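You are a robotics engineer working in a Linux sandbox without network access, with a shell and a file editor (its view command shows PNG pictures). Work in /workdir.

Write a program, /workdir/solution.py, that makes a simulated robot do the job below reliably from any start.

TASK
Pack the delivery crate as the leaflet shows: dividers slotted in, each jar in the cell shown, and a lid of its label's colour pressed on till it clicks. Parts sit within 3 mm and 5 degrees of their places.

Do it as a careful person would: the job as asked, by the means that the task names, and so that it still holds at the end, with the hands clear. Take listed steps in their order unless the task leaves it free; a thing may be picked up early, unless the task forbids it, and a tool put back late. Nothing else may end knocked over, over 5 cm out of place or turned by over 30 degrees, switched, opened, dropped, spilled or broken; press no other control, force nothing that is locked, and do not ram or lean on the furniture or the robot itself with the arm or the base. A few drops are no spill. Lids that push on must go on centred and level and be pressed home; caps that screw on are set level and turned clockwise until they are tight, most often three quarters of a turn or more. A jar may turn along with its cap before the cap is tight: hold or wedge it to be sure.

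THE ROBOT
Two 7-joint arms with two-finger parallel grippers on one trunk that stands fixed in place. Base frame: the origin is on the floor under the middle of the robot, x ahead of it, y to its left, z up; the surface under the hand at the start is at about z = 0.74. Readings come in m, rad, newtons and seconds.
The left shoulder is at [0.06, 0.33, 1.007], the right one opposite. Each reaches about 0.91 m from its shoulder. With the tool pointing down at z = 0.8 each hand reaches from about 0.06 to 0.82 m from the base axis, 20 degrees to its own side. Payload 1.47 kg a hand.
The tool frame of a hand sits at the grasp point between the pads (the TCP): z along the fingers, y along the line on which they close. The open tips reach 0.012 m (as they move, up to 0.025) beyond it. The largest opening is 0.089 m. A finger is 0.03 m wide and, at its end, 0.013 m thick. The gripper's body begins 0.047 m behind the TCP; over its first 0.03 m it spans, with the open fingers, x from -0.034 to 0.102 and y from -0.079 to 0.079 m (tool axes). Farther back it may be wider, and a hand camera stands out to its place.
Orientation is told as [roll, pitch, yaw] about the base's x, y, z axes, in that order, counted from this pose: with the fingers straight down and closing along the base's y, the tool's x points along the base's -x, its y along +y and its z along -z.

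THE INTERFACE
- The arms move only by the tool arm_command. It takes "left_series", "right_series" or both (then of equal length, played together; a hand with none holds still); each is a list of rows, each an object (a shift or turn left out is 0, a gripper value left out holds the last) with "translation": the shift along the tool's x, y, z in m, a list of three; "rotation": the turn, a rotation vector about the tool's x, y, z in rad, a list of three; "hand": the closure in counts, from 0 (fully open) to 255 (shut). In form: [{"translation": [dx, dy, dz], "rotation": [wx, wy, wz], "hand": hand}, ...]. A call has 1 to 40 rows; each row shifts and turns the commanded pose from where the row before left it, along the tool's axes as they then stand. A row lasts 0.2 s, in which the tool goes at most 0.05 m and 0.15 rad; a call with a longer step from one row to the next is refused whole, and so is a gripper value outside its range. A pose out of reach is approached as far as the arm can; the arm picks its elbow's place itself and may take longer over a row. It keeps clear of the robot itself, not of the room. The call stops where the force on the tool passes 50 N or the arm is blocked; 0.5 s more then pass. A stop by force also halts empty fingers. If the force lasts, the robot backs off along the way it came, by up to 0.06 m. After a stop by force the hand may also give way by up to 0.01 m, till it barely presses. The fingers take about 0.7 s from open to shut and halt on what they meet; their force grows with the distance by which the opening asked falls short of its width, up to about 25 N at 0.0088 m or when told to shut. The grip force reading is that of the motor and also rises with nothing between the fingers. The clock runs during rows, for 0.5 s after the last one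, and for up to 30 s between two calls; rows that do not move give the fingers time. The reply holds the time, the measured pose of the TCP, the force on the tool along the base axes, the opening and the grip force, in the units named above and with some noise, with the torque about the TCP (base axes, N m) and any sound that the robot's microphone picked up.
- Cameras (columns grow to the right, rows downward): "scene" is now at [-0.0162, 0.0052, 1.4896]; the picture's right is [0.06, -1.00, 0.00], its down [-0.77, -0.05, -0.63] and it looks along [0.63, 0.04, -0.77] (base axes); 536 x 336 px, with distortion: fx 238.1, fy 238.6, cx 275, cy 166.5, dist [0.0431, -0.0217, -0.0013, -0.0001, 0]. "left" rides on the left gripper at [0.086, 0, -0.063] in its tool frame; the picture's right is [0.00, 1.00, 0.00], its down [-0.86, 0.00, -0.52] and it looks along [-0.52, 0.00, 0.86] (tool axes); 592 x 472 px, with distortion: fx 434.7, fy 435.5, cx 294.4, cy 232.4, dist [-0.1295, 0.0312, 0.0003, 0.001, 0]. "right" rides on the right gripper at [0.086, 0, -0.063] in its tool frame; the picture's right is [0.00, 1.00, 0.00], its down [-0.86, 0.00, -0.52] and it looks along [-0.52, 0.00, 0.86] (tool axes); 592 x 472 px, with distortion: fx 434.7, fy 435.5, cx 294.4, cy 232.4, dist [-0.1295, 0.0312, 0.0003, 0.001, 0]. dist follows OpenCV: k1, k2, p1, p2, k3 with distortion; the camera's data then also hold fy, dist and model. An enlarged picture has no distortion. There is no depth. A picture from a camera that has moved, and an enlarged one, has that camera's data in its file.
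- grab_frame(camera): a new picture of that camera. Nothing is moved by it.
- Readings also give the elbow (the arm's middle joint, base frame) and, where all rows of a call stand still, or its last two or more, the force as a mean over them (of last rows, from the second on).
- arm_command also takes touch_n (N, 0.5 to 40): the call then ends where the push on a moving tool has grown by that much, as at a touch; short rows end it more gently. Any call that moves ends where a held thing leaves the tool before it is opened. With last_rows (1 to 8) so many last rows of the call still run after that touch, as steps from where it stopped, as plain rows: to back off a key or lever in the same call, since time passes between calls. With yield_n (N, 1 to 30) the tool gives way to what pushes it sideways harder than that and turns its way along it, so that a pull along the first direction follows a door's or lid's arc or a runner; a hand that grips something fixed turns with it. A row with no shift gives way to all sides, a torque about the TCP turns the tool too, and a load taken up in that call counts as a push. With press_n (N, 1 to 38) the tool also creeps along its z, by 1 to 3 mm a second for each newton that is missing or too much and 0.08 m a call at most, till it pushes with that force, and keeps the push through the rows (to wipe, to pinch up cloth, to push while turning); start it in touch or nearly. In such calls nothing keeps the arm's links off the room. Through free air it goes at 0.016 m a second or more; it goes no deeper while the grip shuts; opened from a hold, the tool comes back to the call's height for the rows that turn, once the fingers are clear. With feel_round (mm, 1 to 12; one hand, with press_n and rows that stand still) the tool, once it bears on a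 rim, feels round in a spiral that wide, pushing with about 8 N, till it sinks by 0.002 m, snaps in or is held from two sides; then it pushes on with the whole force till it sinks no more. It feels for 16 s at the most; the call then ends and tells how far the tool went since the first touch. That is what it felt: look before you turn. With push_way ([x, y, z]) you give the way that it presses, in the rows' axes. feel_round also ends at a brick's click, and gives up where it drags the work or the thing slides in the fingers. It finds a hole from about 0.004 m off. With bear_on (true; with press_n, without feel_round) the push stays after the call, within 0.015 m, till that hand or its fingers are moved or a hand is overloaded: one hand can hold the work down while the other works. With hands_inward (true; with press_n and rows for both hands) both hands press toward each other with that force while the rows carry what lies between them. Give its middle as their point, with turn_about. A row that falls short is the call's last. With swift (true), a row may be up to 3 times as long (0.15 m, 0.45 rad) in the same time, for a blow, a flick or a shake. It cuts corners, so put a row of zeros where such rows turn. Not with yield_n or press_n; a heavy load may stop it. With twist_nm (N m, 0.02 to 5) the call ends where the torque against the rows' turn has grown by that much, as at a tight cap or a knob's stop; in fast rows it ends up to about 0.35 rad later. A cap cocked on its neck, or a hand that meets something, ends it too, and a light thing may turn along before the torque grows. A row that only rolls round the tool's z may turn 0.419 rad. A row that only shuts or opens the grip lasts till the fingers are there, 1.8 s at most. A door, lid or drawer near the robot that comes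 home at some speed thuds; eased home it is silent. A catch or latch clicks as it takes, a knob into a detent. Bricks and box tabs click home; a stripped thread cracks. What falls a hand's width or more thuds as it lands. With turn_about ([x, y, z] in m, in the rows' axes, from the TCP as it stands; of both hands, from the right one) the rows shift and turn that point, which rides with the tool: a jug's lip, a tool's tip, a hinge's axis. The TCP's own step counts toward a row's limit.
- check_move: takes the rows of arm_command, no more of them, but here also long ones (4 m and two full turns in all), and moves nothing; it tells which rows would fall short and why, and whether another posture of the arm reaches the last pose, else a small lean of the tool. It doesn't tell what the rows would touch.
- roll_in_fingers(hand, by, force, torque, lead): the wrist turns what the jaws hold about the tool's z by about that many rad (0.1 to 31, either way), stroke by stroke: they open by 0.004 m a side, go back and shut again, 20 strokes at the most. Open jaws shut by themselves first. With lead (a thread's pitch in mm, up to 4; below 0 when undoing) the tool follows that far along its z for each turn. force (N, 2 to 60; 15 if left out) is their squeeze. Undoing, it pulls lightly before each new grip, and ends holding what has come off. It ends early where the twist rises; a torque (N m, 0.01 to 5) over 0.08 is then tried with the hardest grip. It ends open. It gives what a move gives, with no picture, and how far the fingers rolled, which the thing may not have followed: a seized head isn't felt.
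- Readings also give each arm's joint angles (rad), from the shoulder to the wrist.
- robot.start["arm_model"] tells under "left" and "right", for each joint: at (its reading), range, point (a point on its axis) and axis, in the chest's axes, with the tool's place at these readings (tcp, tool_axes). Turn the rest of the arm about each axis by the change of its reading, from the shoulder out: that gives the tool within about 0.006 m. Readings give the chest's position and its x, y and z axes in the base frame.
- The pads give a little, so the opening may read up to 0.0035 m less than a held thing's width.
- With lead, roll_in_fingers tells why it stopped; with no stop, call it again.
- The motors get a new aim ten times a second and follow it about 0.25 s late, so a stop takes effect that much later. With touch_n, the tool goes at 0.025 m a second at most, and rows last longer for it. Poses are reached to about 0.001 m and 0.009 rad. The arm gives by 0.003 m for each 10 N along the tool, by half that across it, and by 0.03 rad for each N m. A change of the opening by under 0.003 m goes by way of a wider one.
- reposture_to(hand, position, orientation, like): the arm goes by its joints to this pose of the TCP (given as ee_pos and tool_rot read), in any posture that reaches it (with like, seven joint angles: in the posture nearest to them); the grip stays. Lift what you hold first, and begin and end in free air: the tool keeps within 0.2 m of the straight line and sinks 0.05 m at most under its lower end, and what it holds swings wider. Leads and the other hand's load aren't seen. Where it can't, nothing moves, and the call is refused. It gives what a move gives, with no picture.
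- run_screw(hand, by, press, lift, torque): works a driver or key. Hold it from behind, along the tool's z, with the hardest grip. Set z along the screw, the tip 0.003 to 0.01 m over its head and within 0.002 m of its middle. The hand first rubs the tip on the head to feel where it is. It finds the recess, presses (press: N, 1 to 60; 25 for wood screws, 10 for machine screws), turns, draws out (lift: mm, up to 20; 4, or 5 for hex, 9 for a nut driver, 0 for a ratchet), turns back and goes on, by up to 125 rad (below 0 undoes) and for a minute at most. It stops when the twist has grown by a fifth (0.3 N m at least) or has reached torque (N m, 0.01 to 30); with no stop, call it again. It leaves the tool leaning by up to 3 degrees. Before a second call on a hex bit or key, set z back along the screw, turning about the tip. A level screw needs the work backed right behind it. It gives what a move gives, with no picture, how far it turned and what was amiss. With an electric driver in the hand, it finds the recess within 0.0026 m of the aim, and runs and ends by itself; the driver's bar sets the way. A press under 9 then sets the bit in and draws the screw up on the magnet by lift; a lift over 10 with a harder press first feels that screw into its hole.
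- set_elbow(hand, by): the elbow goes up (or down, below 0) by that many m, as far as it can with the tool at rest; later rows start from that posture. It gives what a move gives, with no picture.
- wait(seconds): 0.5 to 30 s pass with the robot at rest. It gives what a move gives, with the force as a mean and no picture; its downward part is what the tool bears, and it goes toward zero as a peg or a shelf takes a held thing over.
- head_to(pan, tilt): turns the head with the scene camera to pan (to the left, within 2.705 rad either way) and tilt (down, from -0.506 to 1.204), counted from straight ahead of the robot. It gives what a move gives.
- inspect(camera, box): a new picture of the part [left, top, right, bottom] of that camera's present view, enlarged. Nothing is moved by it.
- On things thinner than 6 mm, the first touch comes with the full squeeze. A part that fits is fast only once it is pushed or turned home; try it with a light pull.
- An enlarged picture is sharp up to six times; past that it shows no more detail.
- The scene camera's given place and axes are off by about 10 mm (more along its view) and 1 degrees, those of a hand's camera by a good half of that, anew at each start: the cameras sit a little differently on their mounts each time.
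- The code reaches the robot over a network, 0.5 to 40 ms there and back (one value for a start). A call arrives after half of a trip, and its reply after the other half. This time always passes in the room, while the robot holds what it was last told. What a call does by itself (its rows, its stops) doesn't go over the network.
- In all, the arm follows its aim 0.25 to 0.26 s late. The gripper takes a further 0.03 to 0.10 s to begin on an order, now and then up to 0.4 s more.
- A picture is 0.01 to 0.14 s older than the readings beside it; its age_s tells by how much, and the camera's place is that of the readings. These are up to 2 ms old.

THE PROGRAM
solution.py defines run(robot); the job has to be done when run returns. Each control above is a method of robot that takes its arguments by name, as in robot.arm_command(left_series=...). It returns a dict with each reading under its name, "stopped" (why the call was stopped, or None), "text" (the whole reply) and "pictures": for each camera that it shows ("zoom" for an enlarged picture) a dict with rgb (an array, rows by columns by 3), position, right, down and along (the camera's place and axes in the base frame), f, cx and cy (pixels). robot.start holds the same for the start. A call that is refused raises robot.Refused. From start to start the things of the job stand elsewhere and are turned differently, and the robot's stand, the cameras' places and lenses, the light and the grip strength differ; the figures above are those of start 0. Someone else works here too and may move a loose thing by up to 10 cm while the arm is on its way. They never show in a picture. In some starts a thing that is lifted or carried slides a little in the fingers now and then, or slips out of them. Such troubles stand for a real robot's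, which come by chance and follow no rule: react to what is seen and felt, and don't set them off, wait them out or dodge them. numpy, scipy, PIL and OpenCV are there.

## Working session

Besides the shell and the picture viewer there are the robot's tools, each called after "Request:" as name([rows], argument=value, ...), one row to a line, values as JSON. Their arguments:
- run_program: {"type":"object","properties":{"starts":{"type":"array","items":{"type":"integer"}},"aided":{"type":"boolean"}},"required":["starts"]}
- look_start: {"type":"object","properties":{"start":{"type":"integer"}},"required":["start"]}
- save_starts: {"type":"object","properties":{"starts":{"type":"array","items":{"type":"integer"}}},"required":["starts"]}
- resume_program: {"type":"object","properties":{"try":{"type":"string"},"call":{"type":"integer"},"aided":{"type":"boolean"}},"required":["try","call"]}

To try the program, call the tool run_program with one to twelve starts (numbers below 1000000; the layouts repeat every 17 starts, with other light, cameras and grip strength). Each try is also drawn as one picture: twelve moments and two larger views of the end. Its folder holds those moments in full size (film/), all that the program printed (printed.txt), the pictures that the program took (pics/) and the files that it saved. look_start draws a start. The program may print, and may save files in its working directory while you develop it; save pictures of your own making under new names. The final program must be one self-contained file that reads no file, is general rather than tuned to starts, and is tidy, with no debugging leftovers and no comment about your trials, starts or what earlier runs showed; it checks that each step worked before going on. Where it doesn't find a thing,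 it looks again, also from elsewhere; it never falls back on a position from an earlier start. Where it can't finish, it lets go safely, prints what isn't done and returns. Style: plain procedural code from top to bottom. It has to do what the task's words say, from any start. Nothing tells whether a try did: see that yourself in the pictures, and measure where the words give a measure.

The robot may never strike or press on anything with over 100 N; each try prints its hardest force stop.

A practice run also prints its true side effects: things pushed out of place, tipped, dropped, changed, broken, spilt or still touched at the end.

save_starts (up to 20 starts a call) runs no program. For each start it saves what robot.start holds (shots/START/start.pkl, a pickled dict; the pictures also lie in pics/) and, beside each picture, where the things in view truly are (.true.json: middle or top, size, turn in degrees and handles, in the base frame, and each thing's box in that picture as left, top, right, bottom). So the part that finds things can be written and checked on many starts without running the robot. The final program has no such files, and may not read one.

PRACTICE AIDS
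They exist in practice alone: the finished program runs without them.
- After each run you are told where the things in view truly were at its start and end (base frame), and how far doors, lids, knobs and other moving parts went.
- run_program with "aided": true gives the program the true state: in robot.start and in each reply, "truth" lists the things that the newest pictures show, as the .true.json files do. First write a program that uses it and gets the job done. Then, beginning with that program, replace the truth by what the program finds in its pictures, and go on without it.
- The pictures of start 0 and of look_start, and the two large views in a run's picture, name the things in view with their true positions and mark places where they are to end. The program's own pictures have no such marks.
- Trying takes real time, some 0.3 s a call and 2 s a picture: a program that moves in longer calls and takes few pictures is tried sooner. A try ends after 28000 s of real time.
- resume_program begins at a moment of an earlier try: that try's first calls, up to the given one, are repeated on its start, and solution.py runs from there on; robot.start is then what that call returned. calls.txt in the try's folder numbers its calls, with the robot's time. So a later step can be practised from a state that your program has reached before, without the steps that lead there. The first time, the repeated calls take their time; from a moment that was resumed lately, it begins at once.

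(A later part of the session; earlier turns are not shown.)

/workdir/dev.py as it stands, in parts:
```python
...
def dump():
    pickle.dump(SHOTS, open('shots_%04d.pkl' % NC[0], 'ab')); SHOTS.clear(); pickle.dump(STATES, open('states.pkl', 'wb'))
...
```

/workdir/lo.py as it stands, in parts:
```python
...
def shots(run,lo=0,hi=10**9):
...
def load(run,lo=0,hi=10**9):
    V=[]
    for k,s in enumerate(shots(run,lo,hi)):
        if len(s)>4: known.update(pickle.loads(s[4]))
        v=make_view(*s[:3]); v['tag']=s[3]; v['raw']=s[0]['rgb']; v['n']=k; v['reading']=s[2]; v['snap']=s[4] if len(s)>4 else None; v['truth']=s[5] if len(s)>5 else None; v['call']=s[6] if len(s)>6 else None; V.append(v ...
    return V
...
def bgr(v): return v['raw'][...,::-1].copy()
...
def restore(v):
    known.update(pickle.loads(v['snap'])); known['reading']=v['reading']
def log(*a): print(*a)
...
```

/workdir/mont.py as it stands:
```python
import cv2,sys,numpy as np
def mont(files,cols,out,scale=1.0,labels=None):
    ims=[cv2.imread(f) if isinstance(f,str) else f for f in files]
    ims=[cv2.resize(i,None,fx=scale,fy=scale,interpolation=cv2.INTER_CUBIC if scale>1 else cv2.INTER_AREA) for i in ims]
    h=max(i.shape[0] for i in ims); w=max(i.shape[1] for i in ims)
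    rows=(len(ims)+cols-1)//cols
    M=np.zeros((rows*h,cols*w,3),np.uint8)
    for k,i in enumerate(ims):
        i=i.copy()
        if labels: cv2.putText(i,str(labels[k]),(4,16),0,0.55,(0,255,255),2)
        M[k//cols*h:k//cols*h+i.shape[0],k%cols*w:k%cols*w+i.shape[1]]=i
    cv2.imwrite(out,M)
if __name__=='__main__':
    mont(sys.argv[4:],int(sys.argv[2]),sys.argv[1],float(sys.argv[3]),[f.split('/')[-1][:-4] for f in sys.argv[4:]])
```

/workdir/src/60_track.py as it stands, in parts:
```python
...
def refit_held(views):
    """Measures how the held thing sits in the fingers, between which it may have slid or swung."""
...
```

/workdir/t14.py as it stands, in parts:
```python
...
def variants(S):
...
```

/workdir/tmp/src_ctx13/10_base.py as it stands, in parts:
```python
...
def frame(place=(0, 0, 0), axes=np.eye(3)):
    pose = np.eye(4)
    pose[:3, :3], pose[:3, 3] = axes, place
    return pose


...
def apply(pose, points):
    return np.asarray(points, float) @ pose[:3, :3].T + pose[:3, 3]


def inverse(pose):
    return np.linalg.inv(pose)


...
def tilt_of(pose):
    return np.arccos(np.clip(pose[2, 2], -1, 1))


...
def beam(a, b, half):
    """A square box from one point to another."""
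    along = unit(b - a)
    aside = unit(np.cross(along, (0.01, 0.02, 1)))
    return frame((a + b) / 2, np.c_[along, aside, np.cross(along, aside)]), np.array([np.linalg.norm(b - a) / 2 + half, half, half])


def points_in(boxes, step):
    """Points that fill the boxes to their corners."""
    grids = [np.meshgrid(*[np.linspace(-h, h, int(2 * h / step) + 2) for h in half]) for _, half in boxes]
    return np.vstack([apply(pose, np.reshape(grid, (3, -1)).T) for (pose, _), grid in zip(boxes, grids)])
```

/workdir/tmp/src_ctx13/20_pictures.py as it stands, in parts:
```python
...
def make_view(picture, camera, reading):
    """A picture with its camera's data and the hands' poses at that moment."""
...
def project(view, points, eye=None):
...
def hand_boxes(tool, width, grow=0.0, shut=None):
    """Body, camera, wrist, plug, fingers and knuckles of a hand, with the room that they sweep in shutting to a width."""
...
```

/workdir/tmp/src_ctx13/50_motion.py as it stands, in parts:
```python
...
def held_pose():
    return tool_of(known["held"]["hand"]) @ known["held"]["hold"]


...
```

View /workdir/tmp/a.png

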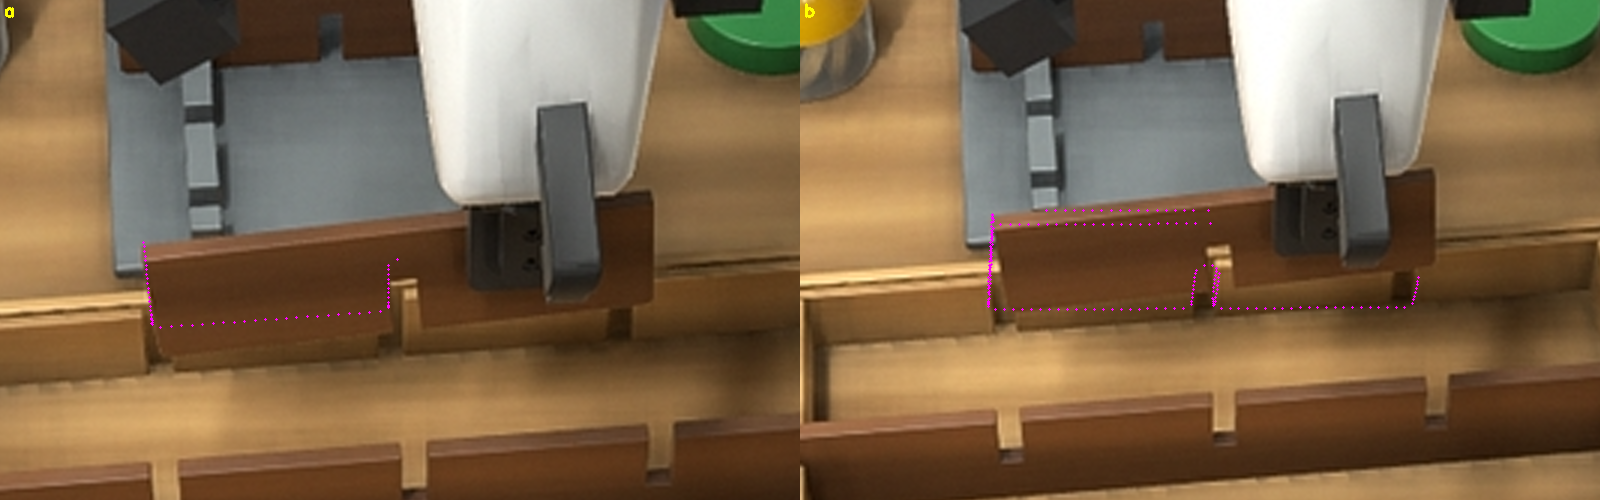

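```bash
cd /workdir && sed -n 1,133p src/20_pictures.py; grep -n "KINDS" -A8 src/45_plan.py | head -60; for f in runs/*/log.txt; do n=$(grep -c "   stay" $f); [ $n -gt 0 ] && echo $f $n; done
```

```text
# ---------------------------------------------------------------- pictures

def make_view(picture, camera, reading):
    """A picture with its camera's data and the hands' poses at that moment."""
    u, _, vt = np.linalg.svd(np.array([picture["right"], picture["down"], picture["along"]]).T)
    view = {"camera": camera, "pose": frame(picture["position"], u @ vt),
            "rgb": cv2.GaussianBlur(((picture["rgb"] / 255) ** 2 * known["balance"][camera]).astype(np.float32), (0, 0), 0.7),
            "focal": np.array([picture["f"], picture.get("fy", picture["f"])]),
            "centre": np.array([picture["cx"], picture["cy"]]),
            "dist": np.array(picture.get("dist", np.zeros(5)), float),
            "tools": {hand: tool_in(reading, hand) for hand in SIDE},
            "widths": {hand: reading[hand + "_width"] for hand in SIDE},
            "elbows": {hand: np.array(reading[hand + "_elbow"]) for hand in SIDE}}
    if camera in SIDE:
        # A hand camera's data are finer than the tool's readings, and tell those readings' offset.
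        tool = view["pose"] @ inverse(frame(CAMERA_AT, rot((0, -CAMERA_TIP, 0)) @ rot(UP * np.pi / 2)))
        read = view["tools"][camera]
        known["offset"][camera] += 0.3 * np.r_[tool[:3, 3] - read[:3, 3], rotvec(tool[:3, :3] @ read[:3, :3].T)]
        view["tools"][camera] = tool
    return view


def tool_in(reading, hand):
    offset = known["offset"][hand]
    axes = rot(offset[3:]) @ Rotation.from_euler("xyz", reading[hand + "_tool_rot"]).as_matrix() @ DOWN
    return frame(reading[hand + "_ee_pos"] + offset[:3], axes)


def eye_of(view, mount=None):
    """The camera's pose, with its mounting error taken out."""
    return view["pose"] @ nudge(known["mount"][view["camera"]] if mount is None else mount)


def project(view, points, eye=None):
    q = apply(inverse(eye_of(view) if eye is None else eye), points)
    depth = np.maximum(q[..., 2], 1e-4)
    x, y = q[..., 0] / depth, q[..., 1] / depth
    k1, k2, p1, p2, _ = view["dist"]
    r = np.minimum(x * x + y * y, 2.0)
    gain = 1 + k1 * r + k2 * r * r
    bent = np.stack([x * gain + 2 * p1 * x * y + p2 * (r + 2 * x * x),
                     y * gain + 2 * p2 * x * y + p1 * (r + 2 * y * y)], -1)
    return bent * view["focal"] + view["centre"]


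def on_level(view, pixels, z):
    """Where the pixels' rays meet the level z."""
    lens = np.array([[view["focal"][0], 0, view["centre"][0]], [0, view["focal"][1], view["centre"][1]], [0, 0, 1]])
    plain = cv2.undistortPoints(np.asarray(pixels, float).reshape(-1, 1, 2), lens, view["dist"]).reshape(-1, 2)
    eye = eye_of(view)
    rays = np.c_[plain, np.ones(len(plain))] @ eye[:3, :3].T
    return eye[:3, 3] + rays * ((z - eye[2, 3]) / np.minimum(rays[:, 2], -1e-3))[:, None]


def in_picture(view, pixels, margin=3):
    rows, columns = view["rgb"].shape[:2]
    return ((pixels > margin) & (pixels < np.array([columns, rows]) - 1 - margin)).all(-1)


def sample(image, pixels):
    """The image's values at pixels given as an array of any shape."""
    spots = [pixels[..., 1], pixels[..., 0]]
    if image.ndim == 2:
        return ndimage.map_coordinates(image, spots, order=1, mode="nearest")
    return np.stack([sample(image[..., k], pixels) for k in range(image.shape[2])], -1)


def hidden(points, eye, boxes):
    """Which points lie behind one of the boxes, seen from the eye's place."""
    behind = np.zeros(len(points), bool)
    for pose, half in boxes:
        start = apply(inverse(pose), points)
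        way = apply(inverse(pose), eye) - start
        way[np.abs(way) < 1e-9] = 1e-9
        a, b = (-half - start) / way, (half - start) / way
        behind |= np.maximum(np.minimum(a, b).max(1), 0) < np.minimum(np.maximum(a, b).min(1), 1)
    return behind


def finger_reach(width):
    """How far the finger tips stand beyond the TCP at an opening."""
    return np.interp(width, [0, 0.025, 0.05, 0.07, 0.089], [0.025, 0.025, 0.0225, 0.0185, 0.012])


def hand_boxes(tool, width, grow=0.0, shut=None):
    """Body, camera, wrist, plug, fingers and knuckles of a hand, with the room that they sweep in shutting to a width."""
    shut = width if shut is None else shut
    tip, g = finger_reach(shut), np.full(3, grow)
    parts = [((-0.038, -0.079, -0.15), (0.038, 0.079, -0.047)), ((0.03, -0.045, -0.11), (0.105, 0.045, -0.047)),
             ((-0.055, -0.055, -0.29), (0.055, 0.055, -0.15)), ((-0.062, -0.03, -0.16), (-0.03, 0.03, -0.1))]
    for s in (-1, 1):
        parts.append(((-0.015, s * shut / 2, tip - 0.04), (0.015, s * (width / 2 + 0.013), tip)))
        parts.append(((-0.018, s * shut / 2, -0.06), (0.018, s * (width / 2 + 0.034), tip - 0.04)))
    return [box(tool, np.minimum(a, b) - g, np.maximum(a, b) + g) for a, b in parts]


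def hands_in(view):
    """The boxes of the hands and arms that may cover something in a view."""
    boxes = []
    for hand in SIDE:
        tool, elbow = view["tools"][hand], view["elbows"][hand]
        parts = hand_boxes(tool, view["widths"][hand], 0.0015)
        arm = [beam(SHOULDER[hand], elbow, 0.07), beam(elbow, apply(tool, (0, 0, -0.27)), 0.06)]
        boxes += parts[4:] if hand == view["camera"] else parts + arm
    return boxes


def channel(view, name):
    """An image in which the named kind of thing stands out. Its brightness is linear where edges must be exact."""
    if name not in view:
        light = view["rgb"].sum(-1) + 0.01
        r, g, b = np.moveaxis(np.sqrt(view["rgb"]), -1, 0)
        if name == "light":
            image = cv2.GaussianBlur(light, (0, 0), 3)
        elif name == "wood":
            image = 0.5 * light
        elif name == "any":
            image = view["rgb"] * np.array([0.8, 1.0, 1.4], np.float32)
        elif name == "glass":
            levels = np.log(view["rgb"] + 0.006)
            image = 0.15 * levels.mean(-1) - 0.3 * levels.std(-1)
        elif name == "board":
            image = np.clip(np.minimum(r - g - 1.1 * (g - b), 3.5 * (g - b) - (r - g)) / (r + g + b + 0.08) * 14, 0, 1)
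        elif name.endswith(" tint"):
            image = {"red": r - g - 0.8 * np.abs(g - b), "yellow": np.minimum(g, r) - b - 0.5 * (r - g).clip(0),
                     "green": g - np.maximum(r, b), "blue": b - np.maximum(r, g)}[name.split()[0]] / (r + g + b + 0.08)
        else:
            image = {"red": 1.12 * r - g - 0.8 * np.abs(g - b), "yellow": 1.12 * np.minimum(g, r) - b - 0.5 * (r - g).clip(0),
                     "green": 1.12 * g - np.maximum(r, b), "blue": 1.12 * b - np.maximum(r, g)}[name] / np.sqrt(np.median(light))
        view[name] = image
    return view[name]


30:KINDS = {
31-    "long divider": divider_kind(LONG, 0.016),
32-    "short divider": divider_kind(SHORT, 0.018),
33-    "jar": round_kind(JAR_R, JAR_H, band_shape, 0.048, 15),
34-    "lid": round_kind(LID_R, LID_H, lid_shape, 0.002, 20),
35-    "crate": {"boxes": crate_boxes,
36-              "points": np.vstack([rim_points(CRATE_L - inset, CRATE_W - inset, z)
37-                                   for inset in (0, 2 * (WALL + LINER)) for z in (CRATE_H / 2, CRATE_H)])},
38-    "tray": {"boxes": lambda pose: [],
--
47:    points = [apply(thing["pose"], KINDS[thing["kind"]]["points"]) for thing in known["things"] if thing is not skip]
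48-    points = np.vstack(points + known["felt"])
49-    return points[np.linalg.norm(points[:, :2] - near[:2, 3], axis=1) < 0.35]
50-
51-
52-def clearance(tool, points, width, shut=None):
53-    """How far a hand stays from the nearest of the points, up to ROOM; below zero if it meets them or the table."""
54-    near, least = apply(inverse(tool), points), ROOM
55-    near = near[(np.abs(near[:, :2]) < 0.115).all(1)]
--
127:    length, thick, high = KINDS[kind]["size"]
128-    pose = levelled(pose)
129-    rising = pose[2, :3]
130-    if abs(rising[2]) > (np.cos(50 * DEG) if kind in ROUND else abs(rising[1])):
131-        name, x, z, size = "standing" if rising[2] > 0 else "upside down", (1, 0, 0), UP * np.sign(rising[2]), (length, thick, high)
132-    elif kind in ROUND:
133-        name, x, z, size = "lying", UP, unit(rising * (1, 1, 0)), (high, thick, length)
134-    else:
135-        name, x, z, size = "lying", (1, 0, 0), unit(rising * (0, 1, 0)), (length, high, thick)
--
146:    tips = 0.001 + high / 10 if name == "lying" else KINDS[kind]["tips"]
147-    end, options = max(length / 2 - 0.023, 0), []
148-    for turn in (0, np.pi) if name == "lying" else turns_of(kind):
149-        if kind in DIVIDERS and name != "standing":
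150-            places = [(0, np.array((s * end, 0, 0))) for s in (-1, 1)]
151-        elif name == "lying":
152-            places = [(0, np.array((-end, 0, 0)))]
153-        else:
154-            places = [(0, heading(turn) * (0.033 if kind == "short divider" else -min(0.008, 0.025 * np.sin(lean))))]
--
175:    for lean in np.arange(0, 61 if goal is None else KINDS[kind]["lean"] + 1, 5) * DEG:
176-        taking = grasps(kind, thing["pose"], lean, goal is None)
177-        for hand in SIDE:
178-            # A divider that lies flat is best passed on with its upper edge towards the other hand.
179-            options = [(cost + 0.004 * (SIDE[hand] * tool[:3, 1] @ thing["pose"][:3, 2] < -0.5), tool) for cost, tool in taking]
180-            merit, tool = best_tool(hand, options, thing, to_take(width), width)
181-            if goal is not None and merit + ROOM > best[0]:
182-                merit += best_tool(hand, grasps(kind, goal, lean), thing, to_leave(width), width, goal_rise(goal))[0]
183-            elif goal is not None:
--
208:    giving, middle = standing @ inverse(hold), standing @ frame(UP * KINDS[kind]["size"][2] / 2)
209-    points = points_in(hand_boxes(giving, to_take(width), shut=width), 0.008)
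210:    across, best = KINDS[kind]["size"][1], (-np.inf, None, None)
211-    for lean in (0, 10 * DEG, 20 * DEG):
212-        for cost, taking in grasps(kind, standing, lean)[::3 if kind in ROUND else 1]:
213-            room = clearance(taking, points, to_take(across) + 0.006, across)
214-            # The hands come from their own sides, and the pair may be rolled about the line between them.
215-            between = unit(apply(giving, -UP * 0.5) - apply(taking, -UP * 0.5)) * SIDE[giver]
216-            aside = unit(np.cross(between, (0.6, 0.7, 0.4)))
217-            facing = inverse(frame(middle[:3, 3], np.c_[aside, between, np.cross(aside, between)]))
runs/021_start340/log.txt 1
runs/021_start341/log.txt 1
runs/021_start347/log.txt 1
runs/021_start349/log.txt 1
runs/021_start352/log.txt 1
runs/021_start353/log.txt 2
runs/022_start0/log.txt 3
runs/022_start1/log.txt 6
runs/022_start10/log.txt 5
runs/022_start11/log.txt 12
runs/022_start13/log.txt 5
runs/022_start15/log.txt 1
runs/022_start16/log.txt 6
runs/022_start2/log.txt 4
runs/022_start3/log.txt 1
runs/022_start5/log.txt 12
runs/022_start9/log.txt 3
runs/023_start512/log.txt 1
runs/023_start518/log.txt 3
runs/023_start526/log.txt 1
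runs/024_start0/log.txt 4
runs/024_start13/log.txt 5
runs/024_start14/log.txt 3
runs/024_start15/log.txt 4
runs/024_start3/log.txt 1
runs/024_start4/log.txt 7
runs/024_start6/log.txt 5
runs/024_start7/log.txt 5
runs/024_start8/log.txt 2
runs/024_start9/log.txt 5
runs/025_start0/log.txt 5
runs/025_start14/log.txt 4
runs/025_start3/log.txt 3
runs/025_start4/log.txt 7
runs/025_start6/log.txt 5
runs/025_start7/log.txt 8
runs/025_start8/log.txt 11
runs/025_start9/log.txt 5
runs/026_start685/log.txt 1
runs/026_start689/log.txt 2
runs/026_start691/log.txt 2
runs/026_start692/log.txt 1
runs/026_start695/log.txt 2
runs/027_start1021/log.txt 1
runs/027_start1023/log.txt 1
runs/027_start1024/log.txt 1
runs/027_start1034/log.txt 2
```

```bash
cd /workdir && cat > tmp/mkface.py <<'EOF'
exec(open("lo.py").read())
out=[]
for d in sorted(glob.glob('runs/02[245]_*')):
    run=d.split('/')[1]
    if '   stay' not in open(d+'/log.txt').read(): continue
    for f in sorted(glob.glob(d+'/shots_*.pkl')):
        fh=open(f,'rb')
        while fh.peek(1):
            for s in pickle.load(fh):
                if s[3]=='faceon' and s[1]=='scene' and s[5] is not None:
                    k=pickle.loads(s[4])
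                    if k.get('held') and k['held']['thing']['kind'] in DIVIDERS: out.append((run,s))
r,p=pickle.load(open('runs/034_start1369/r.pkl','rb'))
s=shots('029_start1369',97,98)[-1]
pic=json.load(open('runs/028_start1369/pics/136_zoom.json')); pic['rgb']=cv2.imread('runs/028_start1369/pics/136_zoom.png')[...,::-1]
for P in (pic,p['pictures']['zoom']):
    out.append(('1369',(dict(P,rgb=cv2.imencode('.png',np.array(P['rgb']))[1].tobytes()),'scene',{k:x for k,x in r.items() if k not in('pictures','text')},'faceon',s[4],p['truth'],111)))
pickle.dump(out,open('tmp/face.pkl','wb')); print(len(out))
for run,s in out:
    known.update(pickle.loads(s[4])); known['reading']=s[2]
    q=held_pose()@frame(UP*0.021); kind=known['held']['thing']['kind']
    c=[t for t in s[5] if t['name']==kind]
    if not c: print(run,s[6],'none'); continue
    t=min(c,key=lambda t:np.linalg.norm(np.array(t['centre'])-q[:3,3]))
    print(run,s[6],kind[:5],(np.array(t['centre'])-q[:3,3])*1e3,t['tilt'],'%.1f'%(tilt_of(q)/DEG),t['foot_top_z'])
EOF
python3 tmp/mkface.py | awk 'NR==1 || NR%2==0' | cut -c1-110
```

```text
120
022_start0 115 long  [ 0.04  0.35 -0.8 ] 0 0.1 [0.8, 0.842]
022_start0 236 short [-0.93  0.92  0.55] 0 0.0 [0.801, 0.843]
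022_start1 174 short [0.35 0.71 0.34] 0 0.1 [0.798, 0.841]
022_start1 414 short [ 0.63 -5.67 -7.94] 2 0.3 [0.788, 0.836]
022_start10 191 short [ 0.34  1.35 -0.17] 1 0.6 [0.798, 0.841]
022_start10 362 short [-0.07  0.92  0.24] 0 0.5 [0.8, 0.843]
022_start11 204 short [-0.51 -0.1   0.21] 0 0.1 [0.8, 0.842]
022_start11 451 short [ 0.33 -0.77  0.38] 0 0.0 [0.799, 0.842]
022_start11 488 short [  0.12   1.71 -21.21] 0 0.3 [0.799, 0.841]
022_start11 523 short [  0.19   3.67 -23.79] 6 0.3 [0.784, 0.84]
022_start11 557 short [ 0.52 -0.37 -1.73] 1 0.1 [0.8, 0.843]
022_start13 109 long  [0.26 1.   0.38] 0 0.2 [0.801, 0.843]
022_start13 324 short [-0.2   0.11 -0.24] 0 0.3 [0.8, 0.842]
022_start15 120 long  [0.45 1.65 0.24] 0 0.4 [0.797, 0.841]
022_start16 238 short [-0.09  1.06 -0.31] 0 0.2 [0.799, 0.841]
022_start16 523 short [0.08 1.04 0.14] 0 0.3 [0.799, 0.842]
022_start2 216 short [ 0.69 -0.17  0.65] 0 0.3 [0.801, 0.843]
022_start3 105 long  [0.46 1.18 0.2 ] 0 0.3 [0.801, 0.843]
022_start5 173 short [ 0.04  0.11 -3.8 ] 4 0.1 [0.791, 0.842]
022_start5 342 short [ 0.68 -0.35  0.03] 0 0.2 [0.799, 0.842]
022_start5 378 short [ 0.32 -1.04 -1.43] 1 0.3 [0.816, 0.862]
022_start5 409 short [ 0.69 -1.42 -1.79] 1 0.2 [0.806, 0.85]
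022_start5 447 short [ 0.76 -0.48 -1.63] 1 0.2 [0.796, 0.84]
022_start5 481 short [ 0.27 -0.84 -1.06] 0 0.1 [0.82, 0.863]
022_start9 190 short [-0.88 -0.98 -1.22] 0 0.1 [0.8, 0.843]
024_start0 188 short [-0.78  0.55 -0.41] 0 0.0 [0.799, 0.841]
024_start0 332 short [-0.02  1.66  0.89] 0 0.3 [0.799, 0.841]
024_start13 194 short [-0.46  0.27  0.01] 0 0.2 [0.799, 0.841]
024_start13 361 short [-0.06  0.81  1.46] 0 0.3 [0.8, 0.843]
024_start14 372 short [-0.61  0.11 -0.02] 0 0.1 [0.8, 0.842]
024_start15 122 long  [-0.41  0.62  0.5 ] 0 0.1 [0.802, 0.844]
024_start15 418 short [-0.53  0.9  -0.16] 1 0.3 [0.801, 0.845]
024_start4 122 long  [-0.01 -0.44  0.14] 0 0.2 [0.801, 0.843]
024_start4 349 short [0.18 5.59 0.61] 0 0.3 [0.801, 0.844]
024_start6 128 long  [ 0.8  -0.22 -0.36] 0 0.1 [0.8, 0.843]
024_start6 389 short [ 0.39 -0.68 -0.28] 0 0.2 [0.799, 0.841]
024_start7 117 long  [-0.58  0.19  0.35] 0 0.4 [0.798, 0.842]
024_start7 295 short [ 0.05  0.67 -0.62] 0 0.2 [0.8, 0.843]
024_start7 411 short [  0.57   8.82 -32.98] 30 0.4 [0.769, 0.875]
024_start9 390 long  [-0.33 -1.01  0.05] 0 0.2 [0.8, 0.843]
024_start9 540 short [-0.86 -0.66 -0.64] 0 0.2 [0.799, 0.842]
025_start0 115 long  [-0.05  1.15 -0.63] 0 0.1 [0.8, 0.843]
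025_start0 267 short [-0.73  1.35  0.11] 0 0.1 [0.8, 0.842]
025_start14 169 long  [ 0.32 -0.21  1.29] 0 0.4 [0.8, 0.844]
025_start3 103 long  [ 0.1   0.86 -0.5 ] 0 0.2 [0.801, 0.843]
025_start3 255 short [0.45 0.78 0.25] 2 0.1 [0.799, 0.842]
025_start4 198 short [ 0.35 -0.04 -0.11] 0 0.3 [0.799, 0.842]
025_start4 396 short [-0.13  0.04  0.77] 1 0.4 [0.811, 0.853]
025_start6 133 long  [0.56 0.2  0.69] 0 0.2 [0.798, 0.841]
025_start6 314 short [ 0.73 -0.38 -0.31] 0 0.2 [0.799, 0.841]
025_start7 115 long  [ 0.36  0.83 -0.45] 0 0.2 [0.799, 0.842]
025_start7 206 short [-0.16  0.47 -3.12] 4 0.2 [0.793, 0.843]
025_start7 519 short [-0.32  0.5   0.05] 0 0.3 [0.8, 0.842]
025_start8 204 short [ 0.05 -0.21 -0.28] 0 0.1 [0.799, 0.841]
025_start8 447 short [ 0.58  0.45 -0.31] 1 0.2 [0.799, 0.843]
025_start8 486 short [ 0.27 -0.78 -4.16] 3 0.2 [0.811, 0.861]
025_start8 523 short [ 0.38 -0.81 -4.6 ] 3 0.2 [0.8, 0.85]
025_start9 408 long  [ 0.04 -0.63  0.52] 0 0.2 [0.801, 0.844]
025_start9 554 short [-0.28 -0.43 -0.24] 0 0.2 [0.8, 0.842]
1369 111 short [-0.98 -0.38 -4.9 ] 4 0.3 [0.806, 0.857]
```

```bash
cd /workdir && cat > tmp/bench.py <<'EOF'
exec(open("lo.py").read())
def log(*a): pass
_ev=evidence
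def evidence(view,thing):
    if '_ev' not in view: view['_ev']=_ev(view,thing)
    return view['_ev']
VAR=sys.argv[1]; STEP=int(sys.argv[2])
exec(open('tmp/variants.py').read())
D=pickle.load(open('tmp/face.pkl','rb')); rng=np.random.default_rng(1); res=[]; t0=time.time()
for n,(run,s) in enumerate(D):
    pert=rng.uniform(-1,1,3)*(0.003,0.007,7*DEG)
    known.update(pickle.loads(s[4])); known['reading']=s[2]
    q=held_pose()@frame(UP*0.021); kind=known['held']['thing']['kind']
    c=[t for t in s[5] if t['name']==kind]
    if not c: continue
    t=min(c,key=lambda t:np.linalg.norm(np.array(t['centre'])-q[:3,3]))
    hard=np.linalg.norm(np.array(t['centre'])-q[:3,3])>0.003
    if not hard and n%STEP: continue
    pic=dict(s[0],rgb=cv2.imdecode(np.frombuffer(s[0]['rgb'],np.uint8),1))
    view=make_view(pic,'scene',s[2])
    if not hard and n%(2*STEP):
        pads=frame(UP*0.012); known['held']['hold']=pads@frame((pert[0],0,pert[1]),rot((0,pert[2],0)))@inverse(pads)@known['held']['hold']
    try: refit_held([view]); q=held_pose()@frame(UP*0.021)
    except Trouble: q=None
    L=KINDS[kind]['size'][0]; tt=np.arcsin(min(1,(t['foot_top_z'][1]-t['foot_top_z'][0])/np.hypot(L,HIGH)))-np.arctan2(HIGH,L)
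    e=(99,99) if q is None else (np.linalg.norm((np.array(t['centre'])-q[:3,3])[1:])*1e3,(tilt_of(q)-tt)/DEG)
    res.append(e)
    if e[0]>2.2 or abs(e[1])>1.5: print(n,run,s[6],kind[:5],'hard' if hard else 'pert' if n%(2*STEP) else 'same','%.1f %.1f'%e,t['tilt'],flush=True)
res=np.abs(res); print(VAR,len(res),'bad',((res[:,0]>2.2)|(res[:,1]>1.5)).sum(),'median',np.median(res,0),'%.1f s each'%((time.time()-t0)/len(res)))
EOF
cat > tmp/variants.py <<'EOF'
if VAR>='1':
    def hands_in(view):
        boxes = []
        for hand in SIDE:
            tool, elbow = view["tools"][hand], view["elbows"][hand]
            parts = hand_boxes(tool, view["widths"][hand], 0.0015)
            parts[1]=box(tool,(0.03,-0.024,-0.11),(0.105,0.024,-0.047))
            arm = [beam(SHOULDER[hand], elbow, 0.07), beam(elbow, apply(tool, (0, 0, -0.27)), 0.06)]
            boxes += parts[4:] if hand == view["camera"] else parts + arm
        return boxes
EOF
export OMP_NUM_THREADS=1 OPENBLAS_NUM_THREADS=1; (python3 tmp/bench.py 0 3 > tmp/b0.txt 2>&1 &  python3 tmp/bench.py 1 3 > tmp/b1.txt 2>&1; wait); cat tmp/b0.txt tmp/b1.txt
```

```text
15 022_start11 468 short hard 20.9 0.3 0
16 022_start11 488 short hard 21.0 0.1 0
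17 022_start11 507 short hard 20.6 -1.1 2
45 022_start5 463 short pert 1.5 2.4 0
51 024_start0 258 short pert 2.8 0.2 0
66 024_start4 349 short hard 2.5 2.6 0
76 024_start7 411 short hard 99.0 99.0 30
84 025_start0 267 short same 2.4 0.8 0
109 025_start8 466 short hard 4.4 3.2 3
110 025_start8 486 short hard 3.5 -3.0 3
118 1369 111 short hard 6.5 -3.4 4
119 1369 111 short hard 10.0 1.9 4
0 51 bad 12 median [1.21 0.31] 5.3 s each
16 022_start11 488 short hard 2.4 1.6 0
76 024_start7 411 short hard 99.0 99.0 30
112 025_start8 523 short hard 1.0 -1.7 3
118 1369 111 short hard 3.2 -0.1 4
1 51 bad 4 median [1.02 0.23] 6.2 s each
```

```bash
cd /workdir && cat > tmp/t3.py <<'EOF'
exec(open("lo.py").read())
V=[v for v in load('029_start1369',60,180) if v['camera']=='scene']
V+= [v for v in load('027_start1032',199,200) if v['camera']=='scene']+[v for v in load('027_start1032',421,423) if v['camera']=='scene']
D=pickle.load(open('tmp/face.pkl','rb'))
for n in (0,118):
    s=D[n][1]; known.update(pickle.loads(s[4])); pic=dict(s[0],rgb=cv2.imdecode(np.frombuffer(s[0]['rgb'],np.uint8),1)); v=make_view(pic,'scene',s[2]); v.update(raw=pic['rgb'],snap=s[4],reading=s[2],tag='faceon',call=n); V.append(v)
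ims=[];labs=[]
for v in V:
    if v['tag'] not in('over','faceon'): continue
    restore(v); im=bgr(v)
    for h in SIDE:
        tool=v['tools'][h]
        for b,col in ((box(tool,(0.03,-0.024,-0.11),(0.105,0.024,-0.047)),(0,255,255)),(hand_boxes(tool,v['widths'][h],0.0015)[0],(255,0,255))):
            c=points_in([b],10); cv2.polylines(im,[cv2.convexHull(project(v,c).round().astype(np.int32))],True,col,1)
    ims.append(im); labs.append(str(v['call']))
mont(ims,3,'tmp/a.png',1,labs)
EOF
python3 tmp/t3.py
```

```text
(no output)
```

View /workdir/tmp/a.png

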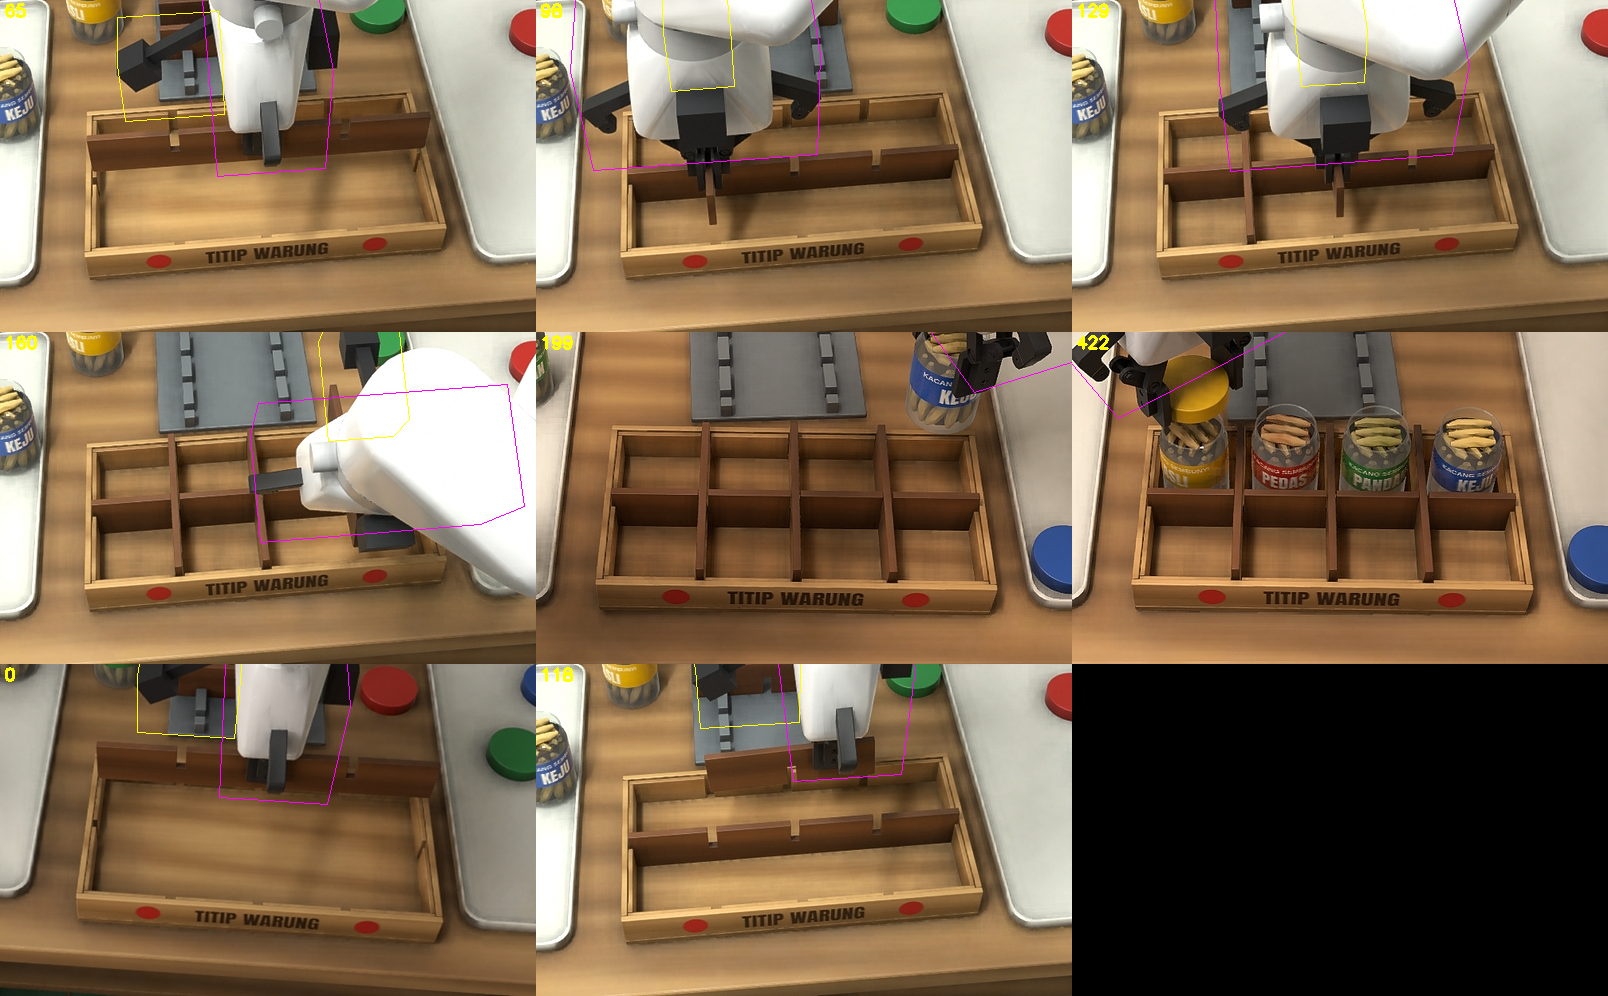

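```bash
cd /workdir && cat > tmp/variants.py <<'EOF'
if VAR>='2':
    def hands_in(view):
        boxes = []
        for hand in SIDE:
            tool, elbow = view["tools"][hand], view["elbows"][hand]
            parts = hand_boxes(tool, view["widths"][hand], 0.0015)
            parts[:2] = [box(tool, (x0, -y, -0.15), (x1, y, -0.047)) for x0, x1, y in ((-0.03, 0.03, 0.048), (-0.01, 0.01, 0.08), (0.03, 0.105, 0.024))]
            arm = [beam(SHOULDER[hand], elbow, 0.07), beam(elbow, apply(tool, (0, 0, -0.27)), 0.06)]
            boxes += parts[-4:] if hand == view["camera"] else parts + arm
        return boxes
if VAR=='3':
    def hands_in(view):
        boxes = []
        for hand in SIDE:
            tool, elbow = view["tools"][hand], view["elbows"][hand]
            parts = hand_boxes(tool, view["widths"][hand], 0.0015)
            parts[1]=box(tool,(0.03,-0.024,-0.11),(0.105,0.024,-0.047))
            arm = [beam(SHOULDER[hand], elbow, 0.07), beam(elbow, apply(tool, (0, 0, -0.27)), 0.06)]
            boxes += parts[4:] if hand == view["camera"] else parts + arm
        return boxes
EOF
export OMP_NUM_THREADS=1 OPENBLAS_NUM_THREADS=1; (python3 tmp/bench.py 2 2 > tmp/b0.txt 2>&1 &  python3 tmp/bench.py 3 2 > tmp/b1.txt 2>&1; wait); cat tmp/b0.txt tmp/b1.txt
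```

```text
100 025_start7 115 long  same 2.6 1.0 0
118 1369 111 short hard 3.3 -0.3 4
2 71 bad 2 median [0.98 0.21] 7.0 s each
14 022_start11 451 short pert 1.0 1.5 0
16 022_start11 488 short hard 2.4 1.6 0
40 022_start5 378 short same 2.2 -0.7 1
76 024_start7 411 short hard 99.0 99.0 30
100 025_start7 115 long  same 2.4 0.8 0
106 025_start8 204 short pert 3.1 2.0 0
112 025_start8 523 short hard 1.0 -1.7 3
118 1369 111 short hard 3.2 -0.1 4
3 71 bad 8 median [1.05 0.31] 7.0 s each
```

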